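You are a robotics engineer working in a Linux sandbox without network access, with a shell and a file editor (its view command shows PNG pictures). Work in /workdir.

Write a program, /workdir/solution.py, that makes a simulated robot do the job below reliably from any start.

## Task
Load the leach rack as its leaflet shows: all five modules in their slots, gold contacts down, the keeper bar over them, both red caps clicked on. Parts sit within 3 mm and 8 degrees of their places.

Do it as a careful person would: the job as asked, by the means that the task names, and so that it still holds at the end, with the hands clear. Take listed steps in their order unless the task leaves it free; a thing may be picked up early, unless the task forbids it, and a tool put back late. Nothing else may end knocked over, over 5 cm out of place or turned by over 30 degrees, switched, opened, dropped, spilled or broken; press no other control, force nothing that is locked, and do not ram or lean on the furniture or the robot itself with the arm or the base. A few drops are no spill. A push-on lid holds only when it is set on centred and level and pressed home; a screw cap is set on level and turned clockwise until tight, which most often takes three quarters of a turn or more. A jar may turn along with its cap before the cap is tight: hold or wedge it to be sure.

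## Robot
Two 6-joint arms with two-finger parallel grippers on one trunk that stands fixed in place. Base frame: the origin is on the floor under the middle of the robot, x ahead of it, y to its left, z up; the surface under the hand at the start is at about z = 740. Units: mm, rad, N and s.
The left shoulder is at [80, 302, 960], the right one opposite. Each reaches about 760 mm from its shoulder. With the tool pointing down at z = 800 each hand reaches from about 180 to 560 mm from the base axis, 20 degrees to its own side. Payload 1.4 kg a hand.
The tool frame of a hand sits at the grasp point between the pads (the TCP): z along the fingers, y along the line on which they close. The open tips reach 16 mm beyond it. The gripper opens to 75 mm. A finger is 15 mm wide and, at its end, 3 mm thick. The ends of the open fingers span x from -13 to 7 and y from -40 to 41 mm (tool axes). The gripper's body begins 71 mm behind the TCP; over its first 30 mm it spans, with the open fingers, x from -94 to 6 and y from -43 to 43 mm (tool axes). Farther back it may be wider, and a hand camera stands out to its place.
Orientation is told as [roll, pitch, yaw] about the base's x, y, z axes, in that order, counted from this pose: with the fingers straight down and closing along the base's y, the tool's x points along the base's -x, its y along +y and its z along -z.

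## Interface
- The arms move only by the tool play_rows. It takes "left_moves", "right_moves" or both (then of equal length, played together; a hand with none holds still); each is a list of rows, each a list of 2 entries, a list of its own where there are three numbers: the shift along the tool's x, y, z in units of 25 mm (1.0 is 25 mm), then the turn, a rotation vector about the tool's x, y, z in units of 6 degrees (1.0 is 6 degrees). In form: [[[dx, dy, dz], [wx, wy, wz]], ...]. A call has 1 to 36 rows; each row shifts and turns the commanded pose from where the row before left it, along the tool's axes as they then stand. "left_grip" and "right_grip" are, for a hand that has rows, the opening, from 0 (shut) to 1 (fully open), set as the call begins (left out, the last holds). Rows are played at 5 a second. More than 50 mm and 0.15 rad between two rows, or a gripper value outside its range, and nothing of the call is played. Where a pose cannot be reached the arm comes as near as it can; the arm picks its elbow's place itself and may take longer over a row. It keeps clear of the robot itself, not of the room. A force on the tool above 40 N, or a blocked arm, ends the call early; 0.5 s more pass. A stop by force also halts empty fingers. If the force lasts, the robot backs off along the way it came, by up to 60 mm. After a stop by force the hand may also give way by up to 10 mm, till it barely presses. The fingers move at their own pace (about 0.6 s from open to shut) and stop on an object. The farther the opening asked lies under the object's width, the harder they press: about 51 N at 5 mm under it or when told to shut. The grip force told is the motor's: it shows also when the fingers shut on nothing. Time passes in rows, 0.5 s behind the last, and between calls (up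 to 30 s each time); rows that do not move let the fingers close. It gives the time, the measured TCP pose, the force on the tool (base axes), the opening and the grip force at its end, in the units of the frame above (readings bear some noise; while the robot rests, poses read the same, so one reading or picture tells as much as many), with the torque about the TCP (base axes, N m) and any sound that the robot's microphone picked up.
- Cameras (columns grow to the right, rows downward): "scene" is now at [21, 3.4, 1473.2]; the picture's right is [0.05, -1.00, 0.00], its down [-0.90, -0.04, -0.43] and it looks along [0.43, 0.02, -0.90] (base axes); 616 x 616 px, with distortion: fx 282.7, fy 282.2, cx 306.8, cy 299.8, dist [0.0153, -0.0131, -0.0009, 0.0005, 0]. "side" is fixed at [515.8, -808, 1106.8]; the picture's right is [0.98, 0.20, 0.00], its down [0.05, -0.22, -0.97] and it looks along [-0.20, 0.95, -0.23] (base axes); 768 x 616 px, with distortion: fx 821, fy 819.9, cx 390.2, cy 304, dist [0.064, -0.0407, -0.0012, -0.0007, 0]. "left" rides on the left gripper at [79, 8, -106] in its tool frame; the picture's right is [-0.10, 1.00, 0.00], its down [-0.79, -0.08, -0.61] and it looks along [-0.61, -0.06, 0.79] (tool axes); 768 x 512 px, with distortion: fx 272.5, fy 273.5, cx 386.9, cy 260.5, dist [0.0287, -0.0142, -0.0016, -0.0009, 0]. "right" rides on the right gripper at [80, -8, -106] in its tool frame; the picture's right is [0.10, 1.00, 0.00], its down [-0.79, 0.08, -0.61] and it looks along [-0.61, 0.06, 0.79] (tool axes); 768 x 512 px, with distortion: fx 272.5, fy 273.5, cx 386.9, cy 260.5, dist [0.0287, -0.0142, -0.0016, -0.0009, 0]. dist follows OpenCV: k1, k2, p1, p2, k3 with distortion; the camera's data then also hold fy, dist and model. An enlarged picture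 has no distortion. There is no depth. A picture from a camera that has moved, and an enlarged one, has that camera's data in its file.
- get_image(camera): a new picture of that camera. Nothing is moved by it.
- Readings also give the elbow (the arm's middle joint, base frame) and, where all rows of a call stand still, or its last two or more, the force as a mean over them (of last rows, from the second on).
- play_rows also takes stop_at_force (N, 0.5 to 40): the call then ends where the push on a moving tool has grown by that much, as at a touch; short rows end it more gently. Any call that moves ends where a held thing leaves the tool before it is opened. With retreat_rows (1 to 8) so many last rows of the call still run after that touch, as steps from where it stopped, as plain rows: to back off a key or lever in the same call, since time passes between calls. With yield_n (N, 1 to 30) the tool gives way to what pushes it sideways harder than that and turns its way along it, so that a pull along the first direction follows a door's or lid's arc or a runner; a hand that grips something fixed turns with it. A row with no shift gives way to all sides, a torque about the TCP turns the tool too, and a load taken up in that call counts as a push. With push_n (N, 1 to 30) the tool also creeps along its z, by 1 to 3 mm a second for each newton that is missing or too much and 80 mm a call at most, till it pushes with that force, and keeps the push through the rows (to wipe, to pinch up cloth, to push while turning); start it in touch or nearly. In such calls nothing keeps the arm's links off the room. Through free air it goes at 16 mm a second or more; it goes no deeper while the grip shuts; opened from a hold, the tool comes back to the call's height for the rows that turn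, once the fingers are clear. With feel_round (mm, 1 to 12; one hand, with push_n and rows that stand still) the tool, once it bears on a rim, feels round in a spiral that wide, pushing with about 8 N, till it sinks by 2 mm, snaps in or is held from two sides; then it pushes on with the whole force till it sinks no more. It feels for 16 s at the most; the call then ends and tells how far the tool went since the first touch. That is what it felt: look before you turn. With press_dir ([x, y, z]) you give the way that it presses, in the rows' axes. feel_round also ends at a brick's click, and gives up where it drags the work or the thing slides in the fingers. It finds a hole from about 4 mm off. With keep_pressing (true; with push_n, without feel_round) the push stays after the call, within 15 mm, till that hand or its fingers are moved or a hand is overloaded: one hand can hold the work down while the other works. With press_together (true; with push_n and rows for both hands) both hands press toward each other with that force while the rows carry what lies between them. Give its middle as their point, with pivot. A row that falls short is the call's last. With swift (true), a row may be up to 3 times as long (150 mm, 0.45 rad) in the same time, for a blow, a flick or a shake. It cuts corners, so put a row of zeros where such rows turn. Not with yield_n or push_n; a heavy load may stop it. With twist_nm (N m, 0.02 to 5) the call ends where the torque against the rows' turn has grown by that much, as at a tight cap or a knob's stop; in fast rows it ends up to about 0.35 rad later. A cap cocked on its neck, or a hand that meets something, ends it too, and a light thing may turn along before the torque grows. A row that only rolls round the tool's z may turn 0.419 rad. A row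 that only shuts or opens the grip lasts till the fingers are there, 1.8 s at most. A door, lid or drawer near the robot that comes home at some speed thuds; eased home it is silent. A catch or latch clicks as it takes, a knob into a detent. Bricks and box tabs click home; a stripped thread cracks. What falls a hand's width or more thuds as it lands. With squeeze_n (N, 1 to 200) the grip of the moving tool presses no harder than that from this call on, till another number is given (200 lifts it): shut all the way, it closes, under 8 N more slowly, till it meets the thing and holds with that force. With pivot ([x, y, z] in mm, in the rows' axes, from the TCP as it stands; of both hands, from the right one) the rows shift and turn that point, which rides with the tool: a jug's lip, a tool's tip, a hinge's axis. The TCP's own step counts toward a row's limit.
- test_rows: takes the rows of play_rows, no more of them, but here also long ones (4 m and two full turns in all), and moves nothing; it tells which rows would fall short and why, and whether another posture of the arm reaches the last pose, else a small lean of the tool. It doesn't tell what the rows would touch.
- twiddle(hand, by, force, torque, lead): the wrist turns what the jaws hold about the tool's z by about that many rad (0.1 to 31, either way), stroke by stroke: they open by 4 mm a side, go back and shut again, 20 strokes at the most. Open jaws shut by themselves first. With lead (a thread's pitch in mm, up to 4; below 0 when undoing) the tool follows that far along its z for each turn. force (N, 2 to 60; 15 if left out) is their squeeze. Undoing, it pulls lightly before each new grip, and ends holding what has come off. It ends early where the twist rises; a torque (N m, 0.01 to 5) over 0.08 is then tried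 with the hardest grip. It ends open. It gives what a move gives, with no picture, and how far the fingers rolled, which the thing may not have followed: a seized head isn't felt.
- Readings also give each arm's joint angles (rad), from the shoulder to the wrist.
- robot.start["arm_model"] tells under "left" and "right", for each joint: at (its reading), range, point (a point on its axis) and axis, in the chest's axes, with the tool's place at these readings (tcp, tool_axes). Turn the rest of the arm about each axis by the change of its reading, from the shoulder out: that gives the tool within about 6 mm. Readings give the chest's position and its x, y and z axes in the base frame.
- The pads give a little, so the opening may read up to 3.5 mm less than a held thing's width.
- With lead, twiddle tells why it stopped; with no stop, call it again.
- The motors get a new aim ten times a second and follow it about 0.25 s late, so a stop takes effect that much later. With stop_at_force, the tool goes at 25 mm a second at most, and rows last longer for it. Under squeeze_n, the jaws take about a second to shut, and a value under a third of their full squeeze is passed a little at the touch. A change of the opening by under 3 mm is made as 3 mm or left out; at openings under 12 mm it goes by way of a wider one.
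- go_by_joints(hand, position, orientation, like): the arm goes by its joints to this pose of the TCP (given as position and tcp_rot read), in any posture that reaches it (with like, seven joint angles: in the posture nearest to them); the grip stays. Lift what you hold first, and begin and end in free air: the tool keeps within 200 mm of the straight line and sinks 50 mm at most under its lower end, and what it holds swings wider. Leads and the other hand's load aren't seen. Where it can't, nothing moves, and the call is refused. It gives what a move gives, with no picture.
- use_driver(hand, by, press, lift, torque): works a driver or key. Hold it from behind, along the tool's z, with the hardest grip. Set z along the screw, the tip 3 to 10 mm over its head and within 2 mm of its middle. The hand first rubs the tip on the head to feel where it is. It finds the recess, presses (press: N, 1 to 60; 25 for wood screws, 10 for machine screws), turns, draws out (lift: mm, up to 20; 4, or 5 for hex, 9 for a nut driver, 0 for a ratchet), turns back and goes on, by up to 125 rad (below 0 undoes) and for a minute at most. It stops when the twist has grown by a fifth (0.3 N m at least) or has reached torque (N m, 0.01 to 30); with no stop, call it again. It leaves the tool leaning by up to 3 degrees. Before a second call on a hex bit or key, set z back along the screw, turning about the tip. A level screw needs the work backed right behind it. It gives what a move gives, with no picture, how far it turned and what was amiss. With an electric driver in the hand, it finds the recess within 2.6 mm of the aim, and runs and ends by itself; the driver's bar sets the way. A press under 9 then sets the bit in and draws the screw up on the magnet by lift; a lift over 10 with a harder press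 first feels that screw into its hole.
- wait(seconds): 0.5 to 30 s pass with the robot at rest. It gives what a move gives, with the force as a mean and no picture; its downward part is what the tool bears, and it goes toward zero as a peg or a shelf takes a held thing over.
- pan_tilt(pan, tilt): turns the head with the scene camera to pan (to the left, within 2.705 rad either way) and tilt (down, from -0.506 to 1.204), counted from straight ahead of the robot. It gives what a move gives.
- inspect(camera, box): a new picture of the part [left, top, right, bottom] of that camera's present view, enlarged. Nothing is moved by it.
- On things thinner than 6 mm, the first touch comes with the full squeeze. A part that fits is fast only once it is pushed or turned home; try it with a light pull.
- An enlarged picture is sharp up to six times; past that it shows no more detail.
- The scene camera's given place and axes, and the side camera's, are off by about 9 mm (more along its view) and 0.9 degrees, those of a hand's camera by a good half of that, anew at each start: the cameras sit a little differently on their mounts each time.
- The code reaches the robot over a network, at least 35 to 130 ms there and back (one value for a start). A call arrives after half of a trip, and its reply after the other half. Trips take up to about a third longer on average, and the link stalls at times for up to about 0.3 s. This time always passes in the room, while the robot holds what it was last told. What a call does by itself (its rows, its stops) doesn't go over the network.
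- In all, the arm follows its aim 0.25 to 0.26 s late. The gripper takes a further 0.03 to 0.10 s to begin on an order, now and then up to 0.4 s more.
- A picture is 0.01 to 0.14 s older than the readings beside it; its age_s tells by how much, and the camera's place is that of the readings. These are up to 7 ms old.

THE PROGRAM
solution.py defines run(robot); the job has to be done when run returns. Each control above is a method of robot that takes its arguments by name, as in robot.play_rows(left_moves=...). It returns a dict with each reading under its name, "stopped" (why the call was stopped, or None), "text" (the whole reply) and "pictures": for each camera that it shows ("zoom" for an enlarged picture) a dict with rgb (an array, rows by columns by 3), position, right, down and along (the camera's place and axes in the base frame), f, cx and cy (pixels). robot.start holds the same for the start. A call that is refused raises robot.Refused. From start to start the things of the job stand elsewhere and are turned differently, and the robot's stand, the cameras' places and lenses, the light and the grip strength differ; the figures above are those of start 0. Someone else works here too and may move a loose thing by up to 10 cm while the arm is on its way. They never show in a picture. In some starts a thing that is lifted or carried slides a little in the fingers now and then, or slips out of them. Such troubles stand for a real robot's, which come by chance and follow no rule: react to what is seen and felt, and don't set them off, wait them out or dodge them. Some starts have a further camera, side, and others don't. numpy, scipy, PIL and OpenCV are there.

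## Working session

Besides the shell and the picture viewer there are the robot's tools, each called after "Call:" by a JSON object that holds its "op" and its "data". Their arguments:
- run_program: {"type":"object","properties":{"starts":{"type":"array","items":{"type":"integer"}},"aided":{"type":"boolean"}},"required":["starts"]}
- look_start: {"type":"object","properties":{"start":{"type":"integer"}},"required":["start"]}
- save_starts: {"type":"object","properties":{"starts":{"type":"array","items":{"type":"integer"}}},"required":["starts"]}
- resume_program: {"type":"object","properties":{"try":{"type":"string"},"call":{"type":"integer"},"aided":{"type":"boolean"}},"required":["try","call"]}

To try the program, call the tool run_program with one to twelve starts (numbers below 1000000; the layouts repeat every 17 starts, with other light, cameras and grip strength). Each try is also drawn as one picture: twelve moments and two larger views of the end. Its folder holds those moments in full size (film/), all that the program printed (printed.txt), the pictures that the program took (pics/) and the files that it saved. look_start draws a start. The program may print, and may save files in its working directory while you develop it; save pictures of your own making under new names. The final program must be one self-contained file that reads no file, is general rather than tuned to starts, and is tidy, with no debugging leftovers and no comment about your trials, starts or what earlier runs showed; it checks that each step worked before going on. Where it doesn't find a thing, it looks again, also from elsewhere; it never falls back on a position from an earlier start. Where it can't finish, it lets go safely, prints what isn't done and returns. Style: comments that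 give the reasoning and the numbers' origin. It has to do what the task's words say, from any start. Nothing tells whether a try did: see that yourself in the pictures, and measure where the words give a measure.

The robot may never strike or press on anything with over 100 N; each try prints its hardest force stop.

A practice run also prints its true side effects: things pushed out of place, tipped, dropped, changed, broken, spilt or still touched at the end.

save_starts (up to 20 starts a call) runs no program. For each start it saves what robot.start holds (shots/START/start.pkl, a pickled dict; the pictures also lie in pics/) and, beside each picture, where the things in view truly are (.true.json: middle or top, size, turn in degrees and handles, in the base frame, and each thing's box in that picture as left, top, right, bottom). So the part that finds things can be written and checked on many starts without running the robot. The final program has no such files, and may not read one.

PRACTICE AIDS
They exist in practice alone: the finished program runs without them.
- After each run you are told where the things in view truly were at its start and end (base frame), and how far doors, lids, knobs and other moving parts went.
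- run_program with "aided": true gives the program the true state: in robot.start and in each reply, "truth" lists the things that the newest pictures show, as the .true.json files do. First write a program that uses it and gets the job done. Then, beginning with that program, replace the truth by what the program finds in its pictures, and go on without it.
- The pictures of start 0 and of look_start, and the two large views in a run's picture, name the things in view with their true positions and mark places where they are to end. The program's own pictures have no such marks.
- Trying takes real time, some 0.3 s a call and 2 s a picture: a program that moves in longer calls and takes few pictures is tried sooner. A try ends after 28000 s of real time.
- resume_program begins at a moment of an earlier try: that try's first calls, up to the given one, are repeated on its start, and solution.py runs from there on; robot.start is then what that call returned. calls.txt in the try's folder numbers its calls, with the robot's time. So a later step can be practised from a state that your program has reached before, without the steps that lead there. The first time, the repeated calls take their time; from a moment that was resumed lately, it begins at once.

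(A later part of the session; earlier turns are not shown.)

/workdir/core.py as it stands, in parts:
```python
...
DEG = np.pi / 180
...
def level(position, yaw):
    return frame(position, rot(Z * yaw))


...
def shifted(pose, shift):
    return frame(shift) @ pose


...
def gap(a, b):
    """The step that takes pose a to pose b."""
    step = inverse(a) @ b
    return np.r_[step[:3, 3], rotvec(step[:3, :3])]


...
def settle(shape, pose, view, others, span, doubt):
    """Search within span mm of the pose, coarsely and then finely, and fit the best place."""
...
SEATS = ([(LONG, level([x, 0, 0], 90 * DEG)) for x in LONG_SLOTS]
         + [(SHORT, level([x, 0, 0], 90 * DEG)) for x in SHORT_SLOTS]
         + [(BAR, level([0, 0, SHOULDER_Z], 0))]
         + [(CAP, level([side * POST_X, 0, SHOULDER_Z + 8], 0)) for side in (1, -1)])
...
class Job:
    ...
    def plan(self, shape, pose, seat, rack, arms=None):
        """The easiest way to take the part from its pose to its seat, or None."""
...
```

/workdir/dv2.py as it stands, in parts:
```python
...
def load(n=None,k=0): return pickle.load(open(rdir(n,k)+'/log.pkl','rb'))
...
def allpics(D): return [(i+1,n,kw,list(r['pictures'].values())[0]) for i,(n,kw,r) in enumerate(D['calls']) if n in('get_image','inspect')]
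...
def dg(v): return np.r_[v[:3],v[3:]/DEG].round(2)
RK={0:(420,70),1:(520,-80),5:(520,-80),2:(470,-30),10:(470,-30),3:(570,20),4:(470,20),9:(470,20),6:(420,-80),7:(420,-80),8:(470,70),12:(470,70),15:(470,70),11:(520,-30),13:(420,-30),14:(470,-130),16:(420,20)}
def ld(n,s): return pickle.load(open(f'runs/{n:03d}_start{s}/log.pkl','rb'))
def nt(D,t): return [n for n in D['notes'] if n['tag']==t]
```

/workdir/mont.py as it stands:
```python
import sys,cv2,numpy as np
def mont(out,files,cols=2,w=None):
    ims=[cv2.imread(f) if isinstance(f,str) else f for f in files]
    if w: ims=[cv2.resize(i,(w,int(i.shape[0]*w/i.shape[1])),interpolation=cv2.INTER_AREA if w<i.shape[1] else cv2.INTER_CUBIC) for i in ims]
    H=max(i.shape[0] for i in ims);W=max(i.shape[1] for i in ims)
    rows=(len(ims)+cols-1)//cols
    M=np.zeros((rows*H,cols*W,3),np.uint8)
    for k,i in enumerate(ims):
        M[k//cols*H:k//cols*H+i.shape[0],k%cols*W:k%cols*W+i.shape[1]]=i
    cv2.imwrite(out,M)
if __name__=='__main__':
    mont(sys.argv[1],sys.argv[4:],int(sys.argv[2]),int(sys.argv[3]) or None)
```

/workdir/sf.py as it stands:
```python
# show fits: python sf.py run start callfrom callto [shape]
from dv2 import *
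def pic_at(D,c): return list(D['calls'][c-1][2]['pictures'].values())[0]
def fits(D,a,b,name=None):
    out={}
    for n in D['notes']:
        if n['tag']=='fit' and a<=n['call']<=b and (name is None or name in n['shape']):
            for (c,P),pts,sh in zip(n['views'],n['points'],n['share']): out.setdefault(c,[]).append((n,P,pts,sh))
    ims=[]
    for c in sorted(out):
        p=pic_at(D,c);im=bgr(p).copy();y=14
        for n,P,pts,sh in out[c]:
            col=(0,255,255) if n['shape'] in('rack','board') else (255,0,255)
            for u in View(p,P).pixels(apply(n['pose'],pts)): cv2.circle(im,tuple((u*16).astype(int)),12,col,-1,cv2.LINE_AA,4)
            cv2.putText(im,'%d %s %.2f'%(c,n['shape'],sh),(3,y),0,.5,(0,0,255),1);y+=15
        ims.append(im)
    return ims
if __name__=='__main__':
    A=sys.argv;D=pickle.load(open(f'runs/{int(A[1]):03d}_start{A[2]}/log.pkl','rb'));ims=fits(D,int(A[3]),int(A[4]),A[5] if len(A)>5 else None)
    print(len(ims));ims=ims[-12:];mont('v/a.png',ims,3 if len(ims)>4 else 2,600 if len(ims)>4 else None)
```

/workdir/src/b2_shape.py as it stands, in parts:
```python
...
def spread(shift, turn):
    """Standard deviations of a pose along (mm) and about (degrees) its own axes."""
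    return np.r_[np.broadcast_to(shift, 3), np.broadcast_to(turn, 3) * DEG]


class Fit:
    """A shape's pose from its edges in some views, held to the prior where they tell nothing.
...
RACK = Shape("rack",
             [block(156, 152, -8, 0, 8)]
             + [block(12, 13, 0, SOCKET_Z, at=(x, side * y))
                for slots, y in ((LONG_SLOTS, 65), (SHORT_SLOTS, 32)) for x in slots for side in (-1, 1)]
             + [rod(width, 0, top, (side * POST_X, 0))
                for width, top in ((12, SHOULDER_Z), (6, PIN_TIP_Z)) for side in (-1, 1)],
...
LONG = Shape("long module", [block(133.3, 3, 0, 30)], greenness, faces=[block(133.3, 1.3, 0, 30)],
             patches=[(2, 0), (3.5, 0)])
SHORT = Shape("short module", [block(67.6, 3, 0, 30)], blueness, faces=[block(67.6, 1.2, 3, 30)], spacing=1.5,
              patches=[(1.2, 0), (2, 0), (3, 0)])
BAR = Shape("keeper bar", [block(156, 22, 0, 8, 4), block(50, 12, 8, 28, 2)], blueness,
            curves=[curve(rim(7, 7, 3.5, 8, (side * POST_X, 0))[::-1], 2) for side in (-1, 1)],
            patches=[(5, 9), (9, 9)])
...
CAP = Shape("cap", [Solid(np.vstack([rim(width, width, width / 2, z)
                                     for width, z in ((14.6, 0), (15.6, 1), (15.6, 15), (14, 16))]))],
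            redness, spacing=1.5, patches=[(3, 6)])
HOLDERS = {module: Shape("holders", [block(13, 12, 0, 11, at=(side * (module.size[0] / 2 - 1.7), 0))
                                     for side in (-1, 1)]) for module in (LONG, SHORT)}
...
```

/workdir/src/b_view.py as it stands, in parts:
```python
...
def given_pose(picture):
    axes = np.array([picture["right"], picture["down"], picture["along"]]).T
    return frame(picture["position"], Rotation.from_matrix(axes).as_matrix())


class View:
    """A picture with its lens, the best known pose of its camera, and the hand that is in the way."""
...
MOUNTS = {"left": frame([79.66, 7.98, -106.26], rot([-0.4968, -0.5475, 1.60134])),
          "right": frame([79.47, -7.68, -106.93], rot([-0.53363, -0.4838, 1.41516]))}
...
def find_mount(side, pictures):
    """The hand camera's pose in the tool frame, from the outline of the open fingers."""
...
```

```bash
cd /workdir; grep -n "" runs/016_start0/printed.txt | sed -n '/cap left/,$p' | head -32 | cut -c1-170;  grep -A28 -m1 "^cap" runs/016_start4/printed.txt | cut -c1-170; python - <<'E'
from dv2 import *
for s in (0,4):
    D=ld(16,s)
    for i,(n,kw,r) in enumerate(D['calls']):
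        L=[l for l in r['text'].split('\n') if not l.startswith(('left_','right_','chest','head','time'))]
        if n=='play_rows' and L: print(s,i+1,L)
print(D['calls'][-2][2].keys())
E
python sf.py 16 16 0 20
```

```text
81:cap left 1.41 [376. -54. 748.] lean 22 [-5.3  0.  22. ] yaws -62 0
82:   take 159 60 [-3.3 2.1 60.6 0.1 -0.1 0.0] [1.] [3.7 -1.5 0.5 -0.0 0.0 -0.0]
83:   take 161 0 [2.1 0.1 -0.0 0.0 -0.1 -0.2] [1.   0.78] [2.6 -1.5 1.9 0.1 -0.0 0.0]
84:   grip 14.7
85:   measure 165 [0.99 1.  ] [-0.1 0.6 -0.1 0.0 -0.1 0.1] [0.56 0.92] [0.2 0.1 0.4 -0.0 -0.0 -0.0] 
86:  hover [-0.2 -0.   0.  -0.2 -0.   0. ]
87:   measure 168 [1. 1.] [-0.2 0.3 -0.1 0.0 -0.1 -0.0] [0.56 1.  ] [0.2 -0.0 0.2 0.0 0.1 -0.0] 
88:  hover [ 0.7 -0.3 -0.9  0.7 -0.3 -0.9]
89:   measure 171 [1. 1.] [-0.2 0.5 -0.5 0.1 -0.0 0.1] [0.3  0.33] [0.1 0.0 0.1 -0.0 -0.0 -0.0] 
90:  down [0.8 0.0 0.0 -0.7 0.0 -0.2] [-1.2, -1.2, 3.7] False
91:  press 5 [-0.5 0.1 -1.2 -0.5 0.1 -0.4] [-5.6, 2.6, 6.2] 0
92:  press 10 [-1.4 -0.0 -2.9 -0.4 0.4 -0.4] [-2.2, -0.2, 12.6] 0
93:  press 15 [-2.0 0.5 -4.0 -0.4 0.6 -0.5] [-1.2, 0.3, 18.0] 0
94:  press 20 [-3.3 0.5 -4.6 -0.3 0.9 -0.6] [-2.4, 1.7, 23.4] 0
95:  press 25 [-7.0 2.3 -8.9 0.2 1.7 -0.6] [-1.0, 1.7, 25.0] 0
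96:  press 30 [-8.6 3.1 -12.8 0.3 2.2 -0.8] [-6.0, 1.6, 27.8] 0
97:  [stopped] 178 play_rows stopped in row 1 (left hand): the arm was blocked; the commanded pose is now the measured one
98:  press 35 [-0.7 -0.9 -1.6 -0.5 0.2 -0.6] [1.0, -1.2, 3.2] 0
99:   measure 180 [1. 1.] [-0.9 0.2 -0.4 0.1 -0.1 -0.1] [0.   0.08] [0.3 0.0 0.1 -0.0 0.1 0.0] 
100:  check 187 cap [-0.0 0.1 0.0 -0.1 -0.0 -0.0] [1.]
101:  check 187 cap [0.0 0.0 0.0 0.0 0.0 0.0] [0.]
102:cap left 1.26 [319. 146. 748.] lean 12 [-2.7  0.  21.6] yaws -99 -30
103:   take 189 60 [-1.2 2.5 60.1 0.1 -0.1 -0.0] [1.] [0.8 -0.3 0.3 -0.1 0.1 -0.0]
104:   take 191 0 [-0.5 0.2 -1.0 -0.4 -0.0 -0.1] [1.   0.98] [0.7 -0.4 0.3 -0.0 0.1 -0.0]
105:   grip 14.9
106:   measure 195 [1. 1.] [-0.9 -0.6 0.7 -0.1 0.1 0.0] [0.94 1.  ] [1.2 0.3 0.1 -0.0 0.9 -0.0] 
107:  hover [2.8 1.1 0.6 2.8 1.1 0.6]
108:   measure 198 [1. 1.] [-0.7 -0.9 0.9 -0.0 0.0 -0.0] [0.91 1.  ] [1.0 0.8 0.9 -0.1 0.5 0.0] 
109:  hover [1.3 0.3 1.2 1.3 0.3 1.2]
110:   measure 201 [1. 1.] [-1.0 -1.0 0.8 -0.1 0.1 -0.0] [0.91 1.  ] [1.3 0.1 0.1 -0.0 1.2 -0.0] 
111:  hover [0.9 1.1 0.4 0.9 1.1 0.4]
112:   measure 204 [1. 1.] [-0.8 -1.0 0.7 -0.1 0.1 0.0] [0.91 1.  ] [1.4 0.4 0.4 -0.1 0.7 0.0] 
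cap left 2.05 [303. -26. 748.] lean 32 [-7.8  0.  21.9] yaws -108 -30
   take 178 60 [-1.9 -0.4 60.0 0.1 0.1 -0.1] [0.94] [2.3 0.5 0.5 -0.1 0.0 0.0]
   take 180 0 [1.1 0.5 -0.9 -0.1 -0.1 0.1] [1.   0.64] [1.3 0.4 1.4 -0.1 0.0 0.0]
   grip 14.8
   measure 184 [0.97 1.  ] [0.3 0.6 0.2 0.1 -0.1 0.2] [0.52 0.93] [0.5 0.3 1.1 -0.0 0.5 -0.0] 
  hover [1.4 0.7 2.6 1.4 0.7 2.6]
   measure 187 [0.97 1.  ] [0.2 0.2 0.2 0.1 -0.2 0.2] [0.52 0.8 ] [-0.0 0.3 1.5 -0.0 0.4 0.0] 
  hover [-0.6  0.4  0.4 -0.6  0.4  0.4]
   measure 190 [1. 1.] [-0.2 0.2 -0.6 0.2 -0.2 0.4] [0.5  0.69] [0.2 0.1 0.1 -0.0 -0.1 -0.0] 
  down [-0.8 -0.5 3.8 -0.4 -0.8 -0.3] [5.1, -2.7, 1.6] False
  press 5 [-1.5 -0.7 -0.0 -0.6 -0.5 -0.4] [-5.1, 1.7, 7.7] 0
  press 10 [-2.4 -0.9 -1.9 -0.4 -0.3 -0.4] [0.4, 0.0, 13.0] 0
  press 15 [-3.7 -1.2 -3.1 -0.5 0.1 -0.5] [-0.3, -0.9, 16.8] 0
  press 20 [-6.4 -1.1 -5.9 -0.5 0.8 -0.6] [-3.1, 1.7, 22.4] 0
  [stopped] 195 play_rows stopped in row 2 (left hand): the arm was blocked; the commanded pose is now the measured one
  press 25 [-0.2 -1.6 0.1 -0.6 -0.7 -0.4] [0.1, -0.5, 3.6] 0
  [stopped] 196 play_rows stopped in row 6 (left hand): the arm was blocked; the commanded pose is now the measured one
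  press 30 [-0.1 -1.7 -0.3 -0.7 -1.3 -0.7] [-2.1, 0.7, 3.0] 0
  [stopped] 197 play_rows stopped in row 7 (left hand): the arm was blocked; the commanded pose is now the measured one
  press 35 [0.2 -1.7 -0.5 -0.6 -2.2 -0.9] [-5.1, 3.8, 3.4] 0
   measure 199 [1. 1.] [-0.9 -0.1 0.0 0.2 -0.2 0.2] [0. 0.] [-0.0 0.0 -0.0 -0.0 -0.0 0.0] 
  check 206 cap [0.0 -0.0 -0.1 0.0 -0.0 0.0] [1.]
  check 206 cap [0.0 0.0 0.0 0.0 0.0 0.0] [0.]
cap right 1.25 [ 392. -165.  748.] lean 12 [-2.7  0.  21.6] yaws -24 30
   take 208 60 [7.7 0.1 54.4 -0.7 0.2 0.2] [1.] [-3.4 -2.1 -0.3 0.0 0.0 0.0]
   take 210 0 [1.2 -2.7 -3.3 -0.6 0.2 -0.1] [0.94 1.  ] [-2.2 -1.8 -2.5 -0.2 0.0 -0.0]
   take 212 0 [0.9 -1.5 -3.7 -0.6 0.3 0.3] [0.94 0.86] [-1.9 -1.8 -3.1 -0.2 -0.0 -0.0]
   take 214 0 [0.6 -1.5 -4.0 -0.4 0.4 -0.0] [0.95 0.88] [-2.1 -1.9 -2.8 -0.2 -0.0 -0.0]
   grip 14.5
0 1 ["left joints allow a turn about the tool's z of: [1.92, -2.269]"]
0 2 ["right joints allow a turn about the tool's z of: [2.269, -1.92]"]
0 7 ["left joints allow a turn about the tool's z of: [2.793, -1.396]"]
0 9 ["left joints allow a turn about the tool's z of: [1.92, -2.269]"]
0 11 ["left joints allow a turn about the tool's z of: [1.047, -3.142]"]
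0 13 ["left joints allow a turn about the tool's z of: [1.222, -2.967]"]
0 15 ["left joints allow a turn about the tool's z of: [2.443, -1.745]"]
0 17 ["left joints allow a turn about the tool's z of: [3.316, -0.873]"]
0 19 ["left joints allow a turn about the tool's z of: [1.92, -2.269]"]
0 20 ["right joints allow a turn about the tool's z of: [1.047, -2.967]"]
0 22 ["right joints allow a turn about the tool's z of: [2.094, -2.094]"]
0 24 ["right joints allow a turn about the tool's z of: [2.967, -1.222]"]
0 26 ["right joints allow a turn about the tool's z of: [2.618, -1.571]"]
0 28 ["right joints allow a turn about the tool's z of: [1.571, -2.618]"]
0 30 ["right joints allow a turn about the tool's z of: [2.269, -1.92]"]
0 36 ["left joints allow a turn about the tool's z of: [2.443, -1.745]"]
0 38 ["left joints allow a turn about the tool's z of: [2.443, -1.745]"]
0 40 ["left joints allow a turn about the tool's z of: [2.443, -1.745]"]
0 41 ["left joints allow a turn about the tool's z of: [1.047, -3.142]"]
0 44 ["left joints allow a turn about the tool's z of: [1.047, -3.142]"]
0 47 ["left joints allow a turn about the tool's z of: [1.047, -3.142]"]
0 50 ["left joints allow a turn about the tool's z of: [1.047, -3.142]"]
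0 51 ["left joints allow a turn about the tool's z of: [1.047, -3.142]"]
0 52 ["left joints allow a turn about the tool's z of: [1.047, -3.142]"]
0 53 ["left joints allow a turn about the tool's z of: [1.92, -2.269]"]
0 55 ["left joints allow a turn about the tool's z of: [2.269, -1.92]"]
0 57 ["left joints allow a turn about the tool's z of: [2.269, -1.92]"]
0 59 ["left joints allow a turn about the tool's z of: [2.269, -1.92]"]
0 60 ["left joints allow a turn about the tool's z of: [1.047, -3.142]"]
0 63 ["left joints allow a turn about the tool's z of: [1.047, -3.142]"]
0 66 ["left joints allow a turn about the tool's z of: [1.047, -3.142]"]
0 69 ["left joints allow a turn about the tool's z of: [1.047, -3.142]"]
0 70 ["left joints allow a turn about the tool's z of: [1.047, -3.142]"]
0 71 ["left joints allow a turn about the tool's z of: [1.047, -3.142]"]
0 72 ["left joints allow a turn about the tool's z of: [1.92, -2.269]"]
0 74 ["left joints allow a turn about the tool's z of: [2.094, -2.094]"]
0 76 ["left joints allow a turn about the tool's z of: [2.094, -2.094]"]
0 78 ["left joints allow a turn about the tool's z of: [2.094, -2.094]"]
0 79 ["left joints allow a turn about the tool's z of: [0.873, -3.142]"]
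0 82 ["left joints allow a turn about the tool's z of: [0.873, -3.142]"]
0 85 ["left joints allow a turn about the tool's z of: [0.873, -3.142]"]
0 88 ["left joints allow a turn about the tool's z of: [0.873, -3.142]"]
0 89 ["left joints allow a turn about the tool's z of: [0.873, -3.142]"]
0 90 ["left joints allow a turn about the tool's z of: [0.873, -3.142]"]
0 91 ["left joints allow a turn about the tool's z of: [1.92, -2.269]"]
0 93 ["left joints allow a turn about the tool's z of: [2.967, -1.222]"]
0 95 ["left joints allow a turn about the tool's z of: [2.967, -1.222]"]
0 97 ["left joints allow a turn about the tool's z of: [2.967, -1.222]"]
0 98 ["left joints allow a turn about the tool's z of: [1.047, -3.142]"]
0 101 ["left joints allow a turn about the tool's z of: [1.047, -3.142]"]
0 104 ["left joints allow a turn about the tool's z of: [1.047, -3.142]"]
0 107 ["left joints allow a turn about the tool's z of: [1.047, -3.142]"]
0 110 ["left joints allow a turn about the tool's z of: [1.047, -3.142]"]
0 111 ["left joints allow a turn about the tool's z of: [1.047, -3.142]"]
0 112 ["left joints allow a turn about the tool's z of: [1.047, -3.142]"]
0 113 ["left joints allow a turn about the tool's z of: [1.92, -2.269]"]
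0 115 ["left joints allow a turn about the tool's z of: [2.967, -1.222]"]
0 117 ["left joints allow a turn about the tool's z of: [2.967, -1.222]"]
0 119 ["left joints allow a turn about the tool's z of: [2.967, -1.222]"]
0 121 ["left joints allow a turn about the tool's z of: [2.967, -1.222]"]
0 122 ["left joints allow a turn about the tool's z of: [0.873, -3.316]"]
0 125 ["left joints allow a turn about the tool's z of: [0.873, -3.316]"]
0 128 ["left joints allow a turn about the tool's z of: [0.873, -3.316]"]
0 131 ["left joints allow a turn about the tool's z of: [0.873, -3.316]"]
0 134 ["left joints allow a turn about the tool's z of: [0.873, -3.316]"]
0 135 ["left joints allow a turn about the tool's z of: [0.873, -3.316]"]
0 136 ["left joints allow a turn about the tool's z of: [0.873, -3.316]"]
0 137 ["left joints allow a turn about the tool's z of: [1.92, -2.269]"]
0 139 ["left joints allow a turn about the tool's z of: [1.396, -2.793]"]
0 141 ["left joints allow a turn about the tool's z of: [1.396, -2.793]"]
0 143 ["left joints allow a turn about the tool's z of: [1.396, -2.793]"]
0 144 ["left joints allow a turn about the tool's z of: [2.618, -1.396]"]
0 147 ["left joints allow a turn about the tool's z of: [2.618, -1.396]"]
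0 150 ["left joints allow a turn about the tool's z of: [2.618, -1.396]"]
0 153 ["left joints allow a turn about the tool's z of: [2.618, -1.396]"]
0 154 ["left joints allow a turn about the tool's z of: [2.618, -1.396]"]
0 155 ["left joints allow a turn about the tool's z of: [2.618, -1.396]"]
0 156 ["left joints allow a turn about the tool's z of: [1.92, -2.269]"]
0 158 ["left joints allow a turn about the tool's z of: [1.745, -2.269]"]
0 160 ["left joints allow a turn about the tool's z of: [1.92, -2.269]"]
0 162 ["left joints allow a turn about the tool's z of: [1.92, -2.269]"]
0 163 ["left joints allow a turn about the tool's z of: [2.618, -1.571]"]
0 166 ["left joints allow a turn about the tool's z of: [2.618, -1.571]"]
0 169 ["left joints allow a turn about the tool's z of: [2.618, -1.571]"]
0 172 ["left joints allow a turn about the tool's z of: [2.618, -1.571]"]
0 173 ["left joints allow a turn about the tool's z of: [2.618, -1.571]", 'heard: snap']
0 174 ["left joints allow a turn about the tool's z of: [2.618, -1.571]"]
0 175 ["left joints allow a turn about the tool's z of: [2.618, -1.571]"]
0 176 ["left joints allow a turn about the tool's z of: [2.618, -1.571]"]
0 177 ["left joints allow a turn about the tool's z of: [2.618, -1.571]"]
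0 178 ["left joints allow a turn about the tool's z of: [2.618, -1.571]", 'stops so far: 1', 'stopped in row 1 (left hand): the arm was blocked; the commanded pose is now the measured one']
0 181 ["left joints allow a turn about the tool's z of: [2.618, -1.571]", 'stops so far: 1']
0 182 ["left joints allow a turn about the tool's z of: [2.618, -1.571]", 'stops so far: 1']
0 183 ["left joints allow a turn about the tool's z of: [2.618, -1.571]", 'stops so far: 1']
0 184 ["left joints allow a turn about the tool's z of: [2.618, -1.571]", 'stops so far: 1']
0 185 ["left joints allow a turn about the tool's z of: [1.92, -2.269]", 'stops so far: 1']
0 188 ["left joints allow a turn about the tool's z of: [0.873, -3.491]", 'stops so far: 1']
0 190 ["left joints allow a turn about the tool's z of: [0.873, -3.491]", 'stops so far: 1']
0 192 ["left joints allow a turn about the tool's z of: [0.873, -3.491]", 'stops so far: 1']
0 193 ["left joints allow a turn about the tool's z of: [2.269, -1.92]", 'stops so far: 1']
0 196 ["left joints allow a turn about the tool's z of: [2.269, -1.92]", 'stops so far: 1']
0 199 ["left joints allow a turn about the tool's z of: [2.269, -1.92]", 'stops so far: 1']
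0 202 ["left joints allow a turn about the tool's z of: [2.269, -1.92]", 'stops so far: 1']
0 205 ["left joints allow a turn about the tool's z of: [2.269, -1.92]", 'stops so far: 1']
0 208 ["left joints allow a turn about the tool's z of: [2.269, -1.92]", 'stops so far: 1']
0 211 ["left joints allow a turn about the tool's z of: [2.269, -1.92]", 'heard: snap', 'stops so far: 1']
0 212 ["left joints allow a turn about the tool's z of: [2.269, -1.92]", 'stops so far: 1']
0 213 ["left joints allow a turn about the tool's z of: [2.269, -1.92]", 'stops so far: 1']
0 214 ["left joints allow a turn about the tool's z of: [2.269, -1.92]", 'stops so far: 1']
0 215 ["left joints allow a turn about the tool's z of: [2.269, -1.92]", 'stops so far: 1']
0 216 ["left joints allow a turn about the tool's z of: [2.269, -1.92]", 'stops so far: 1']
0 217 ["left joints allow a turn about the tool's z of: [2.269, -1.92]", 'stops so far: 1']
0 220 ["left joints allow a turn about the tool's z of: [1.92, -2.269]", 'stops so far: 1']
4 1 ["left joints allow a turn about the tool's z of: [1.92, -2.269]"]
4 6 ["left joints allow a turn about the tool's z of: [2.793, -1.396]"]
4 8 ["left joints allow a turn about the tool's z of: [1.92, -2.094]"]
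4 10 ["left joints allow a turn about the tool's z of: [1.047, -3.142]"]
4 12 ["left joints allow a turn about the tool's z of: [1.396, -2.793]"]
4 14 ["left joints allow a turn about the tool's z of: [2.443, -1.745]"]
4 16 ["left joints allow a turn about the tool's z of: [0.873, -0.698]"]
4 18 ["left joints allow a turn about the tool's z of: [2.094, -2.269]"]
4 19 ["right joints allow a turn about the tool's z of: [1.222, -2.793]"]
4 21 ["right joints allow a turn about the tool's z of: [2.269, -1.92]"]
4 23 ["right joints allow a turn about the tool's z of: [3.142, -1.047]"]
4 25 ["right joints allow a turn about the tool's z of: [2.793, -1.222]"]
4 27 ["right joints allow a turn about the tool's z of: [1.745, -2.269]"]
4 29 ["right joints allow a turn about the tool's z of: [0.698, -3.316]"]
4 31 ["right joints allow a turn about the tool's z of: [2.443, -1.92]"]
4 37 ["left joints allow a turn about the tool's z of: [2.618, -1.571]"]
4 39 ["left joints allow a turn about the tool's z of: [2.618, -1.571]"]
4 41 ["left joints allow a turn about the tool's z of: [2.618, -1.571]"]
4 42 ["left joints allow a turn about the tool's z of: [1.222, -2.967]"]
4 45 ["left joints allow a turn about the tool's z of: [1.222, -2.967]"]
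4 48 ["left joints allow a turn about the tool's z of: [1.222, -2.967]"]
4 51 ["left joints allow a turn about the tool's z of: [1.222, -2.967]"]
4 54 ["left joints allow a turn about the tool's z of: [1.222, -2.967]"]
4 57 ["left joints allow a turn about the tool's z of: [1.222, -2.967]"]
4 60 ["left joints allow a turn about the tool's z of: [1.222, -2.967]"]
4 61 ["left joints allow a turn about the tool's z of: [1.222, -2.967]"]
4 62 ["left joints allow a turn about the tool's z of: [1.222, -2.967]"]
4 63 ["left joints allow a turn about the tool's z of: [2.094, -2.094]"]
4 65 ["left joints allow a turn about the tool's z of: [2.443, -1.745]"]
4 67 ["left joints allow a turn about the tool's z of: [2.443, -1.745]"]
4 69 ["left joints allow a turn about the tool's z of: [2.443, -1.745]"]
4 70 ["left joints allow a turn about the tool's z of: [1.047, -2.967]"]
4 73 ["left joints allow a turn about the tool's z of: [1.047, -2.967]"]
4 76 ["left joints allow a turn about the tool's z of: [1.047, -2.967]"]
4 79 ["left joints allow a turn about the tool's z of: [1.047, -2.967]"]
4 80 ["left joints allow a turn about the tool's z of: [1.047, -2.967]"]
4 81 ["left joints allow a turn about the tool's z of: [1.047, -2.967]"]
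4 82 ["left joints allow a turn about the tool's z of: [2.094, -2.269]"]
4 84 ["left joints allow a turn about the tool's z of: [2.443, -1.745]"]
4 86 ["left joints allow a turn about the tool's z of: [2.443, -1.745]"]
4 88 ["left joints allow a turn about the tool's z of: [2.443, -1.745]"]
4 90 ["left joints allow a turn about the tool's z of: [2.443, -1.745]"]
4 91 ["left joints allow a turn about the tool's z of: [1.047, -3.142]"]
4 94 ["left joints allow a turn about the tool's z of: [1.047, -3.142]"]
4 97 ["left joints allow a turn about the tool's z of: [1.047, -3.142]"]
4 100 ["left joints allow a turn about the tool's z of: [1.047, -3.142]"]
4 103 ["left joints allow a turn about the tool's z of: [1.047, -3.142]"]
4 106 ["left joints allow a turn about the tool's z of: [1.047, -3.142]"]
4 109 ["left joints allow a turn about the tool's z of: [1.047, -3.142]"]
4 110 ["left joints allow a turn about the tool's z of: [1.047, -3.142]"]
4 111 ["left joints allow a turn about the tool's z of: [1.047, -0.873]"]
4 112 ["left joints allow a turn about the tool's z of: [2.094, -2.269]"]
4 114 ["right joints allow a turn about the tool's z of: [1.571, -2.443]"]
4 116 ["right joints allow a turn about the tool's z of: [1.571, -2.443]"]
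4 118 ["right joints allow a turn about the tool's z of: [1.571, -2.443]"]
4 119 ["right joints allow a turn about the tool's z of: [3.142, -1.047]"]
4 122 ["right joints allow a turn about the tool's z of: [2.967, -1.047]"]
4 125 ["right joints allow a turn about the tool's z of: [2.967, -1.047]"]
4 128 ["right joints allow a turn about the tool's z of: [2.967, -1.047]"]
4 129 ["right joints allow a turn about the tool's z of: [2.967, -1.047]"]
4 130 ["right joints allow a turn about the tool's z of: [2.967, -1.047]"]
4 131 ["right joints allow a turn about the tool's z of: [2.443, -1.92]"]
4 133 ["right joints allow a turn about the tool's z of: [1.745, -2.443]"]
4 135 ["right joints allow a turn about the tool's z of: [1.745, -2.443]"]
4 137 ["right joints allow a turn about the tool's z of: [1.745, -2.443]"]
4 138 ["right joints allow a turn about the tool's z of: [3.142, -1.047]"]
4 141 ["right joints allow a turn about the tool's z of: [3.142, -1.047]"]
4 144 ["right joints allow a turn about the tool's z of: [3.142, -1.047]"]
4 147 ["right joints allow a turn about the tool's z of: [3.142, -1.047]"]
4 148 ["right joints allow a turn about the tool's z of: [3.142, -1.047]"]
4 149 ["right joints allow a turn about the tool's z of: [3.142, -1.047]"]
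4 150 ["right joints allow a turn about the tool's z of: [2.443, -1.92]"]
4 152 ["right joints allow a turn about the tool's z of: [1.745, -2.443]"]
4 154 ["right joints allow a turn about the tool's z of: [1.745, -2.443]"]
4 156 ["right joints allow a turn about the tool's z of: [1.745, -2.443]"]
4 157 ["right joints allow a turn about the tool's z of: [1.396, -2.793]"]
4 160 ["right joints allow a turn about the tool's z of: [1.396, -2.793]"]
4 163 ["right joints allow a turn about the tool's z of: [1.396, -2.793]"]
4 166 ["right joints allow a turn about the tool's z of: [1.396, -2.793]"]
4 169 ["right joints allow a turn about the tool's z of: [1.396, -2.793]"]
4 172 ["right joints allow a turn about the tool's z of: [1.396, -2.793]"]
4 173 ["right joints allow a turn about the tool's z of: [1.396, -2.793]"]
4 174 ["right joints allow a turn about the tool's z of: [1.396, -2.793]"]
4 175 ["right joints allow a turn about the tool's z of: [2.443, -1.92]"]
4 177 ["left joints allow a turn about the tool's z of: [1.047, -3.142]"]
4 179 ["left joints allow a turn about the tool's z of: [1.047, -3.142]"]
4 181 ["left joints allow a turn about the tool's z of: [1.047, -3.142]"]
4 182 ["left joints allow a turn about the tool's z of: [2.094, -1.92]"]
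4 185 ["left joints allow a turn about the tool's z of: [2.094, -1.92]"]
4 188 ["left joints allow a turn about the tool's z of: [2.094, -1.92]"]
4 191 ["left joints allow a turn about the tool's z of: [2.094, -1.92]"]
4 192 ["left joints allow a turn about the tool's z of: [2.094, -1.92]", 'heard: snap']
4 193 ["left joints allow a turn about the tool's z of: [2.094, -1.92]"]
4 194 ["left joints allow a turn about the tool's z of: [2.269, -1.92]"]
4 195 ["left joints allow a turn about the tool's z of: [2.094, -1.92]", 'stops so far: 1', 'stopped in row 2 (left hand): the arm was blocked; the commanded pose is now the measured one']
4 196 ["left joints allow a turn about the tool's z of: [2.094, -1.92]", 'stops so far: 2', 'stopped in row 6 (left hand): the arm was blocked; the commanded pose is now the measured one']
4 197 ["left joints allow a turn about the tool's z of: [2.094, -1.92]", 'stops so far: 3', 'stopped in row 7 (left hand): the arm was blocked; the commanded pose is now the measured one']
4 200 ["left joints allow a turn about the tool's z of: [2.094, -1.92]", 'stops so far: 3']
4 201 ["left joints allow a turn about the tool's z of: [2.094, -1.92]", 'stops so far: 3']
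4 202 ["left joints allow a turn about the tool's z of: [2.094, -1.92]", 'stops so far: 3']
4 203 ["left joints allow a turn about the tool's z of: [2.094, -1.92]", 'stops so far: 3']
4 204 ["left joints allow a turn about the tool's z of: [2.094, -2.094]", 'stops so far: 3']
4 207 ["right joints allow a turn about the tool's z of: [1.222, -2.967]", 'stops so far: 3']
4 209 ["right joints allow a turn about the tool's z of: [1.222, -2.967]", 'stops so far: 3']
4 211 ["right joints allow a turn about the tool's z of: [1.222, -2.967]", 'stops so far: 3']
4 213 ["right joints allow a turn about the tool's z of: [1.222, -2.967]", 'stops so far: 3']
4 215 ["right joints allow a turn about the tool's z of: [1.222, -2.967]", 'stops so far: 3']
4 216 ["right joints allow a turn about the tool's z of: [1.92, -2.269]", 'stops so far: 3']
4 219 ["right joints allow a turn about the tool's z of: [1.92, -2.269]", 'stops so far: 3']
4 222 ["right joints allow a turn about the tool's z of: [1.92, -2.269]", 'stops so far: 3']
4 225 ["right joints allow a turn about the tool's z of: [1.92, -2.269]", 'stops so far: 3']
4 228 ["right joints allow a turn about the tool's z of: [1.92, -2.269]", 'stops so far: 3']
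4 231 ["right joints allow a turn about the tool's z of: [1.92, -2.269]", 'stops so far: 3']
4 234 ["right joints allow a turn about the tool's z of: [1.92, -2.269]", 'stops so far: 3']
4 235 ["right joints allow a turn about the tool's z of: [1.92, -2.269]", 'stops so far: 3']
4 236 ["right joints allow a turn about the tool's z of: [1.92, -2.269]", 'heard: snap', 'stops so far: 3']
4 237 ["right joints allow a turn about the tool's z of: [1.92, -2.269]", 'heard: pop', 'stops so far: 3']
4 238 ["right joints allow a turn about the tool's z of: [1.92, -2.269]", 'heard: snap', 'stops so far: 3']
4 239 ["right joints allow a turn about the tool's z of: [1.92, -2.269]", 'stops so far: 3']
4 240 ["right joints allow a turn about the tool's z of: [1.92, -2.269]", 'heard: pop', 'stops so far: 4', 'stopped in row 2 (right hand): the arm was blocked (hand on something outside); the commanded pose is now the measured one']
4 243 ["right joints allow a turn about the tool's z of: [1.92, -2.269]", 'stops so far: 4']
4 244 ["right joints allow a turn about the tool's z of: [1.92, -2.269]", 'stops so far: 4']
4 245 ["right joints allow a turn about the tool's z of: [1.92, -2.269]", 'stops so far: 4']
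4 246 ["right joints allow a turn about the tool's z of: [1.92, -2.269]", 'stops so far: 4']
4 247 ["right joints allow a turn about the tool's z of: [2.443, -1.92]", 'stops so far: 4']
dict_keys(['stopped', 'text', 'time_s', 'left_position', 'left_tcp_rot', 'left_contact_force', 'left_wrist_torque', 'left_grip_width', 'left_finger_force', 'left_joint angles', 'left_elbow', 'right_position', 'right_tcp_rot', 'right_contact_force', 'right_wrist_torque', 'right_grip_width', 'right_finger_force', 'right_joint angles', 'right_elbow', 'chest position', 'chest axes', 'head pan, tilt', 'stops so far', 'pictures'])
7
```

View /workdir/v/a.png

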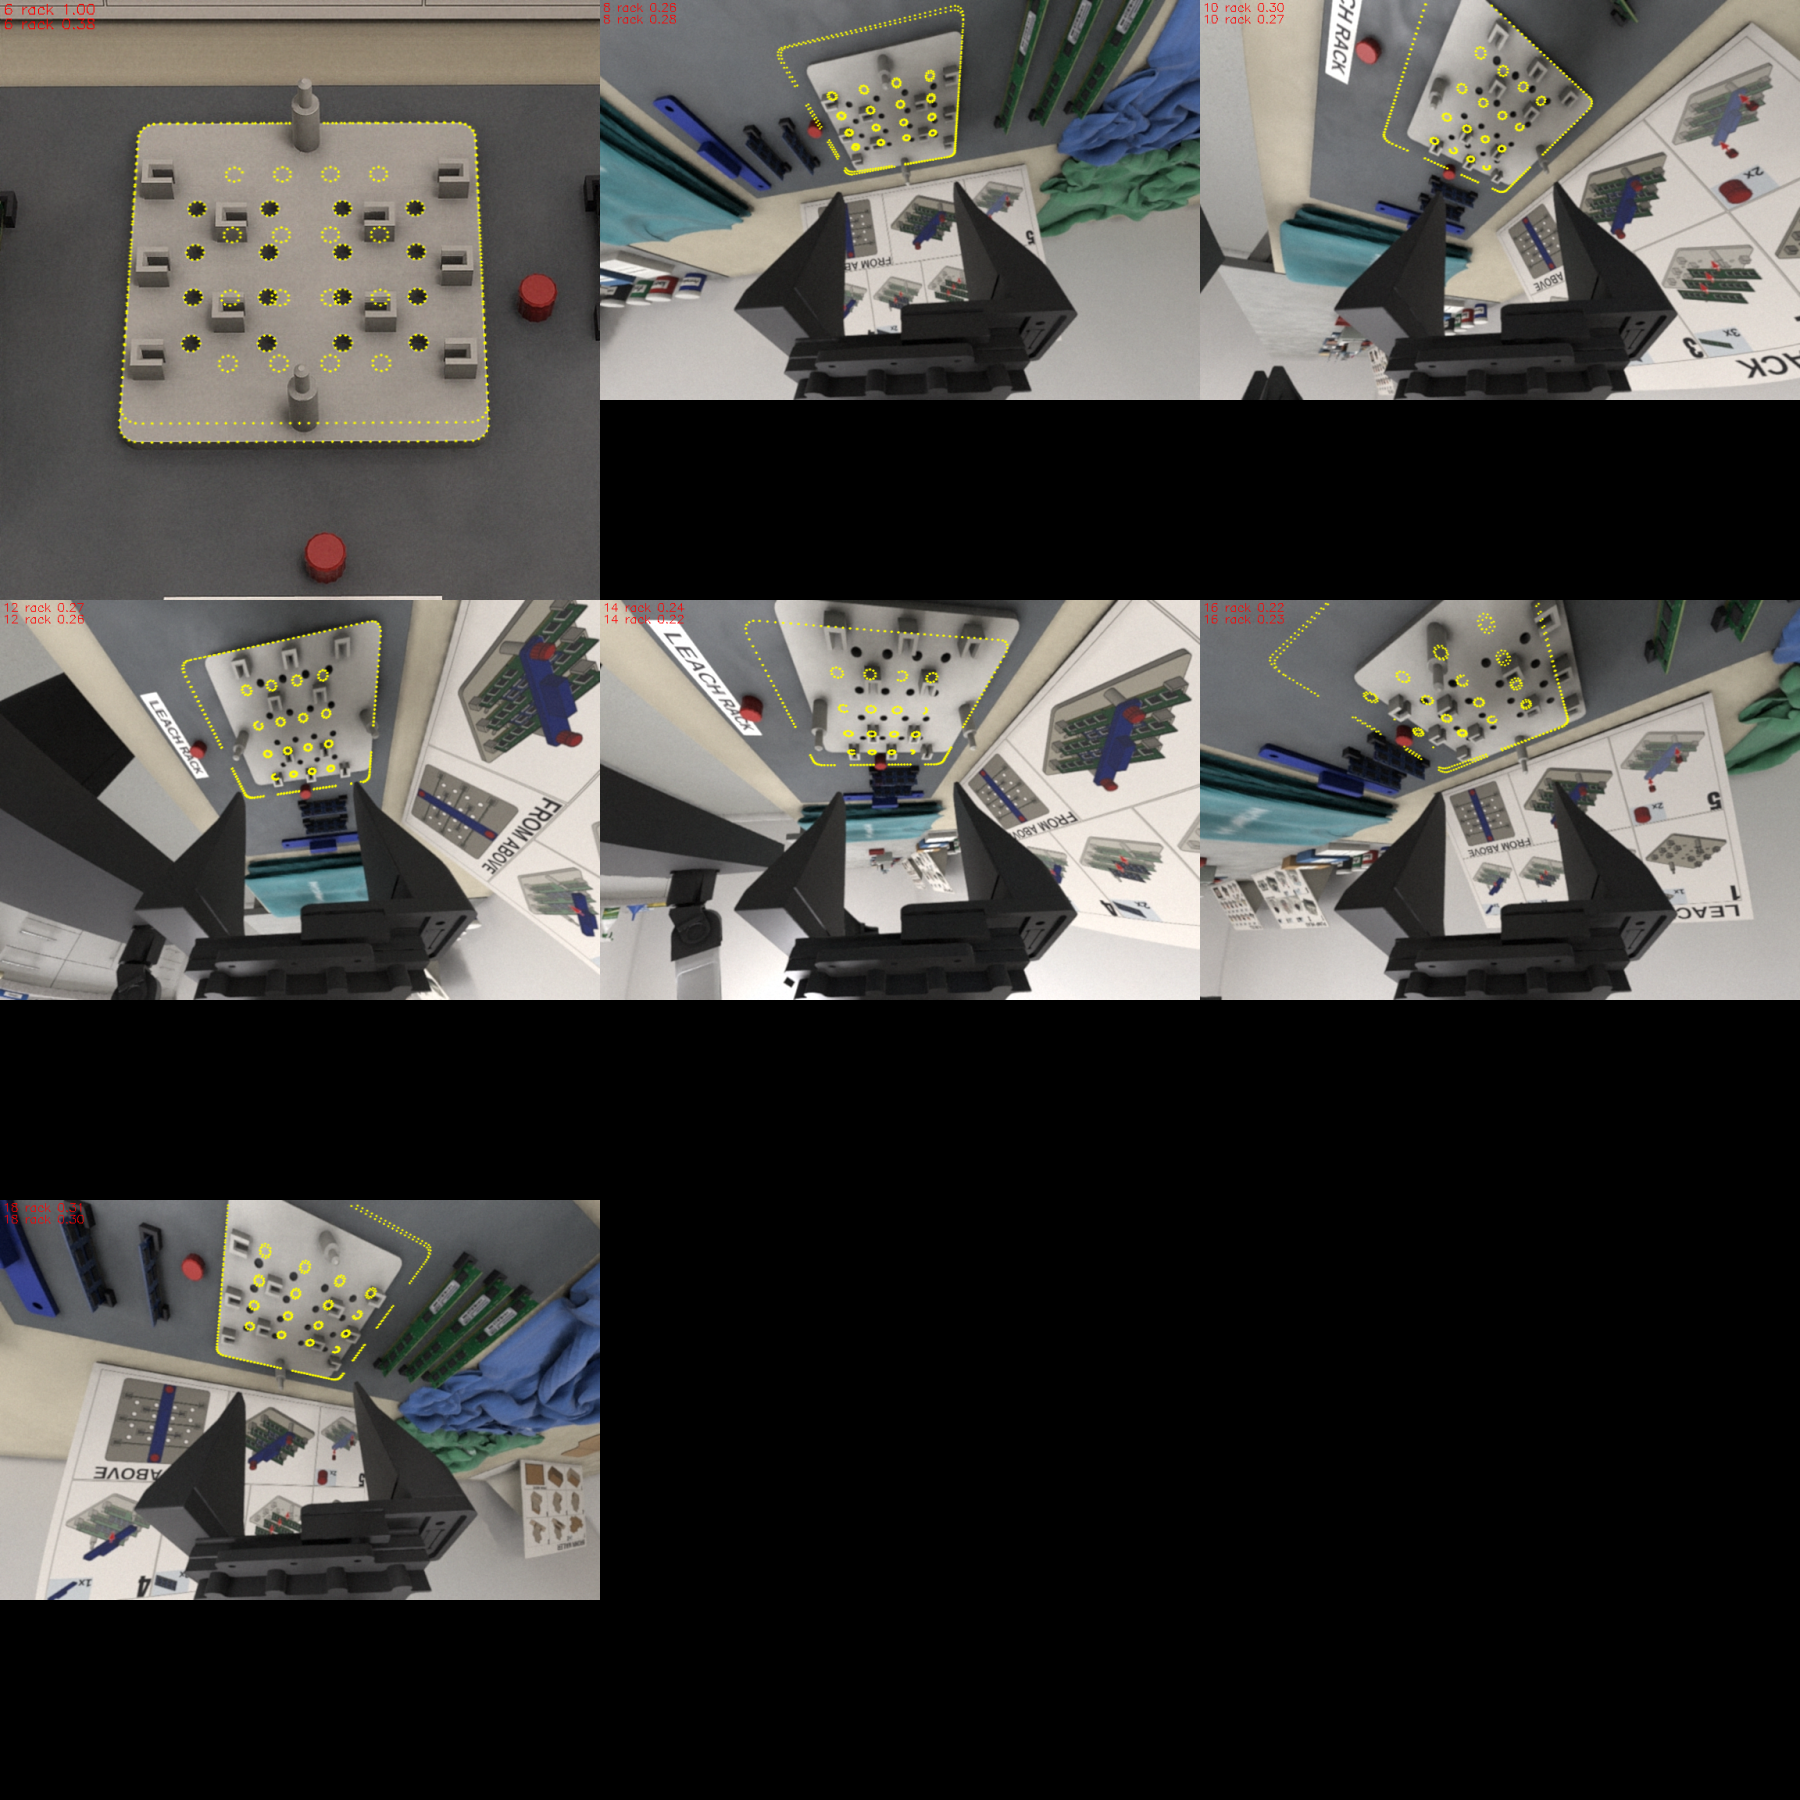

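```bash
cd /workdir && python - <<'E'
from dv2 import *
D=ld(16,16)
F=nt(D,'fit')
print(F[0]['pose'][:3,3],F[0]['prior'][:3,3],dg(F[0]['doubt']))
P=[p for p in allpics(D) if p[2].get('camera')=='left']
for k in (1,len(P)): print(dg(gap(MOUNTS['left'],find_mount('left',[p[3] for p in P[:k]]))))
rack=level([420,20,756.3],0)
for i,n,kw,p in P:
    v=View(p,given_pose(p));best=None
    for dz in (-40,-20,0,20):
        f=settle(RACK,shifted(rack,Z*dz),v,[],45,spread(20,5));f=Fit(RACK,f.pose,spread(20,5),[v],reaches=(6,3,3,1.5,.8,.8))
        if best is None or f.share>best.share: best=f
    print(i,dg(gap(rack,best.pose)),best.share,v.eye)
E
```

```text
[424.326  20.186 783.733] [433.437  20.635 756.   ] [0.71 0.11 1.3  0.36 0.27 0.15]
[ 1.68 -5.37 -1.04 -0.14  0.48  0.14]
[ 1.63 -5.37 -1.02 -0.14  0.5   0.14]
8 [  3.74 -15.64   6.26  -3.65  -0.52   3.69] [np.float64(0.9967320261437909)] [254.8  20.2 992.9]
10 [ -2.08 -13.84   5.96  -2.55   0.39   3.85] [np.float64(0.996551724137931)] [331.  110.5 986.1]
12 [-5.87 -8.16  5.55 -1.48  0.19  4.09] [np.float64(1.0)] [420.9 128.5 987.5]
14 [-6.58 -7.68  8.67 -1.96  1.44  3.04] [np.float64(0.9961389961389961)] [381.  174.1 914.3]
16 [ -1.07 -15.66   9.01  -4.06   0.28   3.11] [np.float64(1.0)] [274.   72.8 915.1]
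18 [  8.57 -12.79   5.96  -3.    -1.4    3.97] [np.float64(1.0)] [317.6 -45.2 975.6]
```

```bash
cd /workdir && cat > t11.py <<'E'
from dv2 import *
import json,time
def fake(s):
    st=pickle.load(open(f'shots/{s}/start.pkl','rb'))
    class R: start=st
    job=Job(R);job.rack=level([*RK[s%17],756.3],0);job.board=level([RK[s%17][0]-30,RK[s%17][1],748.3],0)
    T={}
    for f in glob.glob(f'shots/{s}/pics/*.true.json'):
        for t in json.load(open(f))['things']: T[(t['name'],tuple(t.get('centre',[0])))]=t
    for t in T.values():
        sh={'scrap module':LONG,'laptop scrap module':SHORT,'keeper bar':BAR,'post cap':CAP}.get(t['name'])
        if sh:
            c=np.array(t['centre']);job.loose.append((sh,level(c-Z*sh.size[2]/2,(t['yaw']+(90 if sh is BAR else 0))*DEG)))
            if sh in HOLDERS: job.holders.append((HOLDERS[sh],job.loose[-1][1]))
    return job
if __name__=='__main__':
  for s in map(int,sys.argv[1:]):
    for pull in (0,30,45,60,75):
        job=fake(s);t0=time.time();job.rack=shifted(job.rack,-X*pull);out=[];ok=True
        for shape,seat in SEATS:
            pl=[(job.plan(shape,p,seat,job.rack),p) for k,p in job.loose if k is shape];pl=[x for x in pl if x[0]]
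            if not pl: out.append('--');ok=False;job.seated.append((shape,seat));continue
            p,pose=min(pl,key=lambda x:x[0].cost);job.loose=[x for x in job.loose if x[1] is not pose];job.seated.append((shape,seat))
            out.append('%s%d/%.1f'%(p.arm.side[0],np.arcsin(p.grasp[0,2])/DEG+.5,p.cost));ok&=p.cost<3
        print(s,RK[s],pull,' '.join(out),'%.0fs'%(time.time()-t0),flush=True)
        if ok: break
E
(OMP_NUM_THREADS=1 python t11.py 0 1 2 3 4 5 6 7 8 > o1.txt & OMP_NUM_THREADS=1 python t11.py 9 10 11 12 13 14 15 16 > o2.txt; wait); cat o1.txt o2.txt
```

```text
0 (420, 70) 0 l12/0.7 l12/0.5 l12/0.8 r22/0.8 r22/1.2 l12/0.6 l22/1.4 l12/1.2 8s
1 (520, -80) 0 r22/1.5 r32/2.2 r42/3.8 r22/0.9 r22/1.7 r22/1.2 r32/2.1 r12/1.2 17s
1 (520, -80) 30 l22/1.3 r32/1.5 r42/3.5 r22/0.8 r22/1.0 r12/1.0 r22/2.0 r32/2.0 10s
1 (520, -80) 45 l22/1.1 r32/1.5 r32/2.2 r12/0.7 r22/0.9 r12/0.9 r22/1.7 r32/2.0 10s
2 (470, -30) 0 l22/0.8 l22/1.0 l32/2.2 r12/0.7 r22/1.0 r22/0.8 r22/1.9 r12/1.3 10s
3 (570, 20) 0 l32/1.7 l42/4.0 -- r42/3.2 -- r42/2.8 l42/3.7 r42/3.7 12s
3 (570, 20) 30 l22/1.1 l32/2.1 -- r32/2.0 r42/5.2 r32/1.8 l42/3.3 r42/3.7 11s
3 (570, 20) 45 l22/1.0 l32/1.6 l42/3.9 r32/1.7 r42/3.2 r32/1.7 l32/2.8 r42/3.7 11s
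3 (570, 20) 60 l22/0.9 l22/1.3 l32/2.9 r22/1.6 r32/2.7 r22/1.5 l32/2.6 r42/3.7 10s
3 (570, 20) 75 l22/0.8 l22/1.0 l32/2.1 r22/1.3 r32/2.1 r22/1.2 r32/2.5 r42/3.7 10s
4 (470, 20) 0 l12/0.7 l22/0.8 l22/1.5 r22/0.9 r22/1.5 r22/1.0 l32/2.1 r12/1.3 9s
5 (520, -80) 0 r22/1.5 r32/2.2 r42/3.8 r22/0.9 r22/1.7 r22/0.8 r32/2.0 r12/1.4 10s
5 (520, -80) 30 l22/1.3 r32/1.5 r42/3.5 r22/0.8 r22/1.0 r22/0.7 r22/2.1 -- 9s
5 (520, -80) 45 l22/1.1 r32/1.5 r32/2.2 r12/0.7 r22/0.9 r22/0.7 r22/1.9 -- 9s
5 (520, -80) 60 l22/1.0 r32/1.4 r32/2.1 r12/0.7 r22/0.8 r12/0.6 r22/1.8 -- 8s
5 (520, -80) 75 l22/0.9 l22/1.2 r22/1.5 r12/0.7 r22/0.8 r12/0.6 r22/1.7 -- 10s
6 (420, -80) 0 l22/0.8 r22/0.9 r32/1.7 r12/0.5 r12/0.6 r12/0.5 r12/1.5 l22/1.3 9s
7 (420, -80) 0 l22/0.8 r22/0.9 r32/1.7 r12/0.5 r12/0.6 r12/0.5 r12/1.3 l22/1.4 9s
8 (470, 70) 0 l12/0.6 l12/0.6 l22/1.1 r22/1.2 l32/1.6 l12/0.8 l22/1.6 r22/2.0 9s
9 (470, 20) 0 l12/0.7 l22/0.8 l22/1.5 r22/0.9 r22/1.5 r22/1.0 l32/2.0 l12/1.3 10s
10 (470, -30) 0 l22/0.8 l22/1.0 l32/2.2 r12/0.7 r22/1.0 r22/0.8 r22/2.1 r12/1.3 14s
11 (520, -30) 0 l22/1.2 l32/2.1 l42/4.9 r22/1.1 r32/2.2 r22/1.1 r32/2.4 r12/1.5 10s
11 (520, -30) 30 l22/0.9 l22/1.4 l32/2.8 r22/0.9 r22/1.3 r22/0.9 r32/2.1 r12/1.4 9s
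12 (470, 70) 0 l12/0.6 l12/0.6 l22/1.1 r22/1.2 l32/1.6 l12/0.7 r32/2.9 r22/1.6 9s
13 (420, -30) 0 l12/0.7 l12/0.7 l22/1.2 r12/0.6 r12/0.7 r12/0.6 l22/1.9 -- 7s
13 (420, -30) 30 l12/0.7 l12/0.6 l22/1.0 r12/0.5 r12/0.6 r12/0.5 l22/1.6 -- 7s
13 (420, -30) 45 l12/0.6 l12/0.5 l12/0.9 r12/0.5 r12/0.6 r12/0.5 l22/1.6 -- 7s
13 (420, -30) 60 l12/0.6 l12/0.5 l12/0.9 r12/0.5 r12/0.6 r12/0.5 l22/1.5 -- 7s
13 (420, -30) 75 l12/0.6 l12/0.5 l12/0.8 r12/0.5 r12/0.5 r12/0.5 l22/1.5 -- 7s
14 (470, -130) 0 r22/0.8 r22/0.8 r22/1.5 r12/0.6 r12/0.7 r12/0.5 r22/1.4 r12/1.3 10s
15 (470, 70) 0 l12/0.6 l12/0.6 l22/1.1 r22/1.2 l32/1.6 r32/1.6 l22/1.7 l12/1.3 9s
16 (420, 20) 0 l12/0.7 l12/0.6 l12/1.0 r12/0.7 r22/1.0 r12/0.8 l22/1.6 r12/1.1 8s
```

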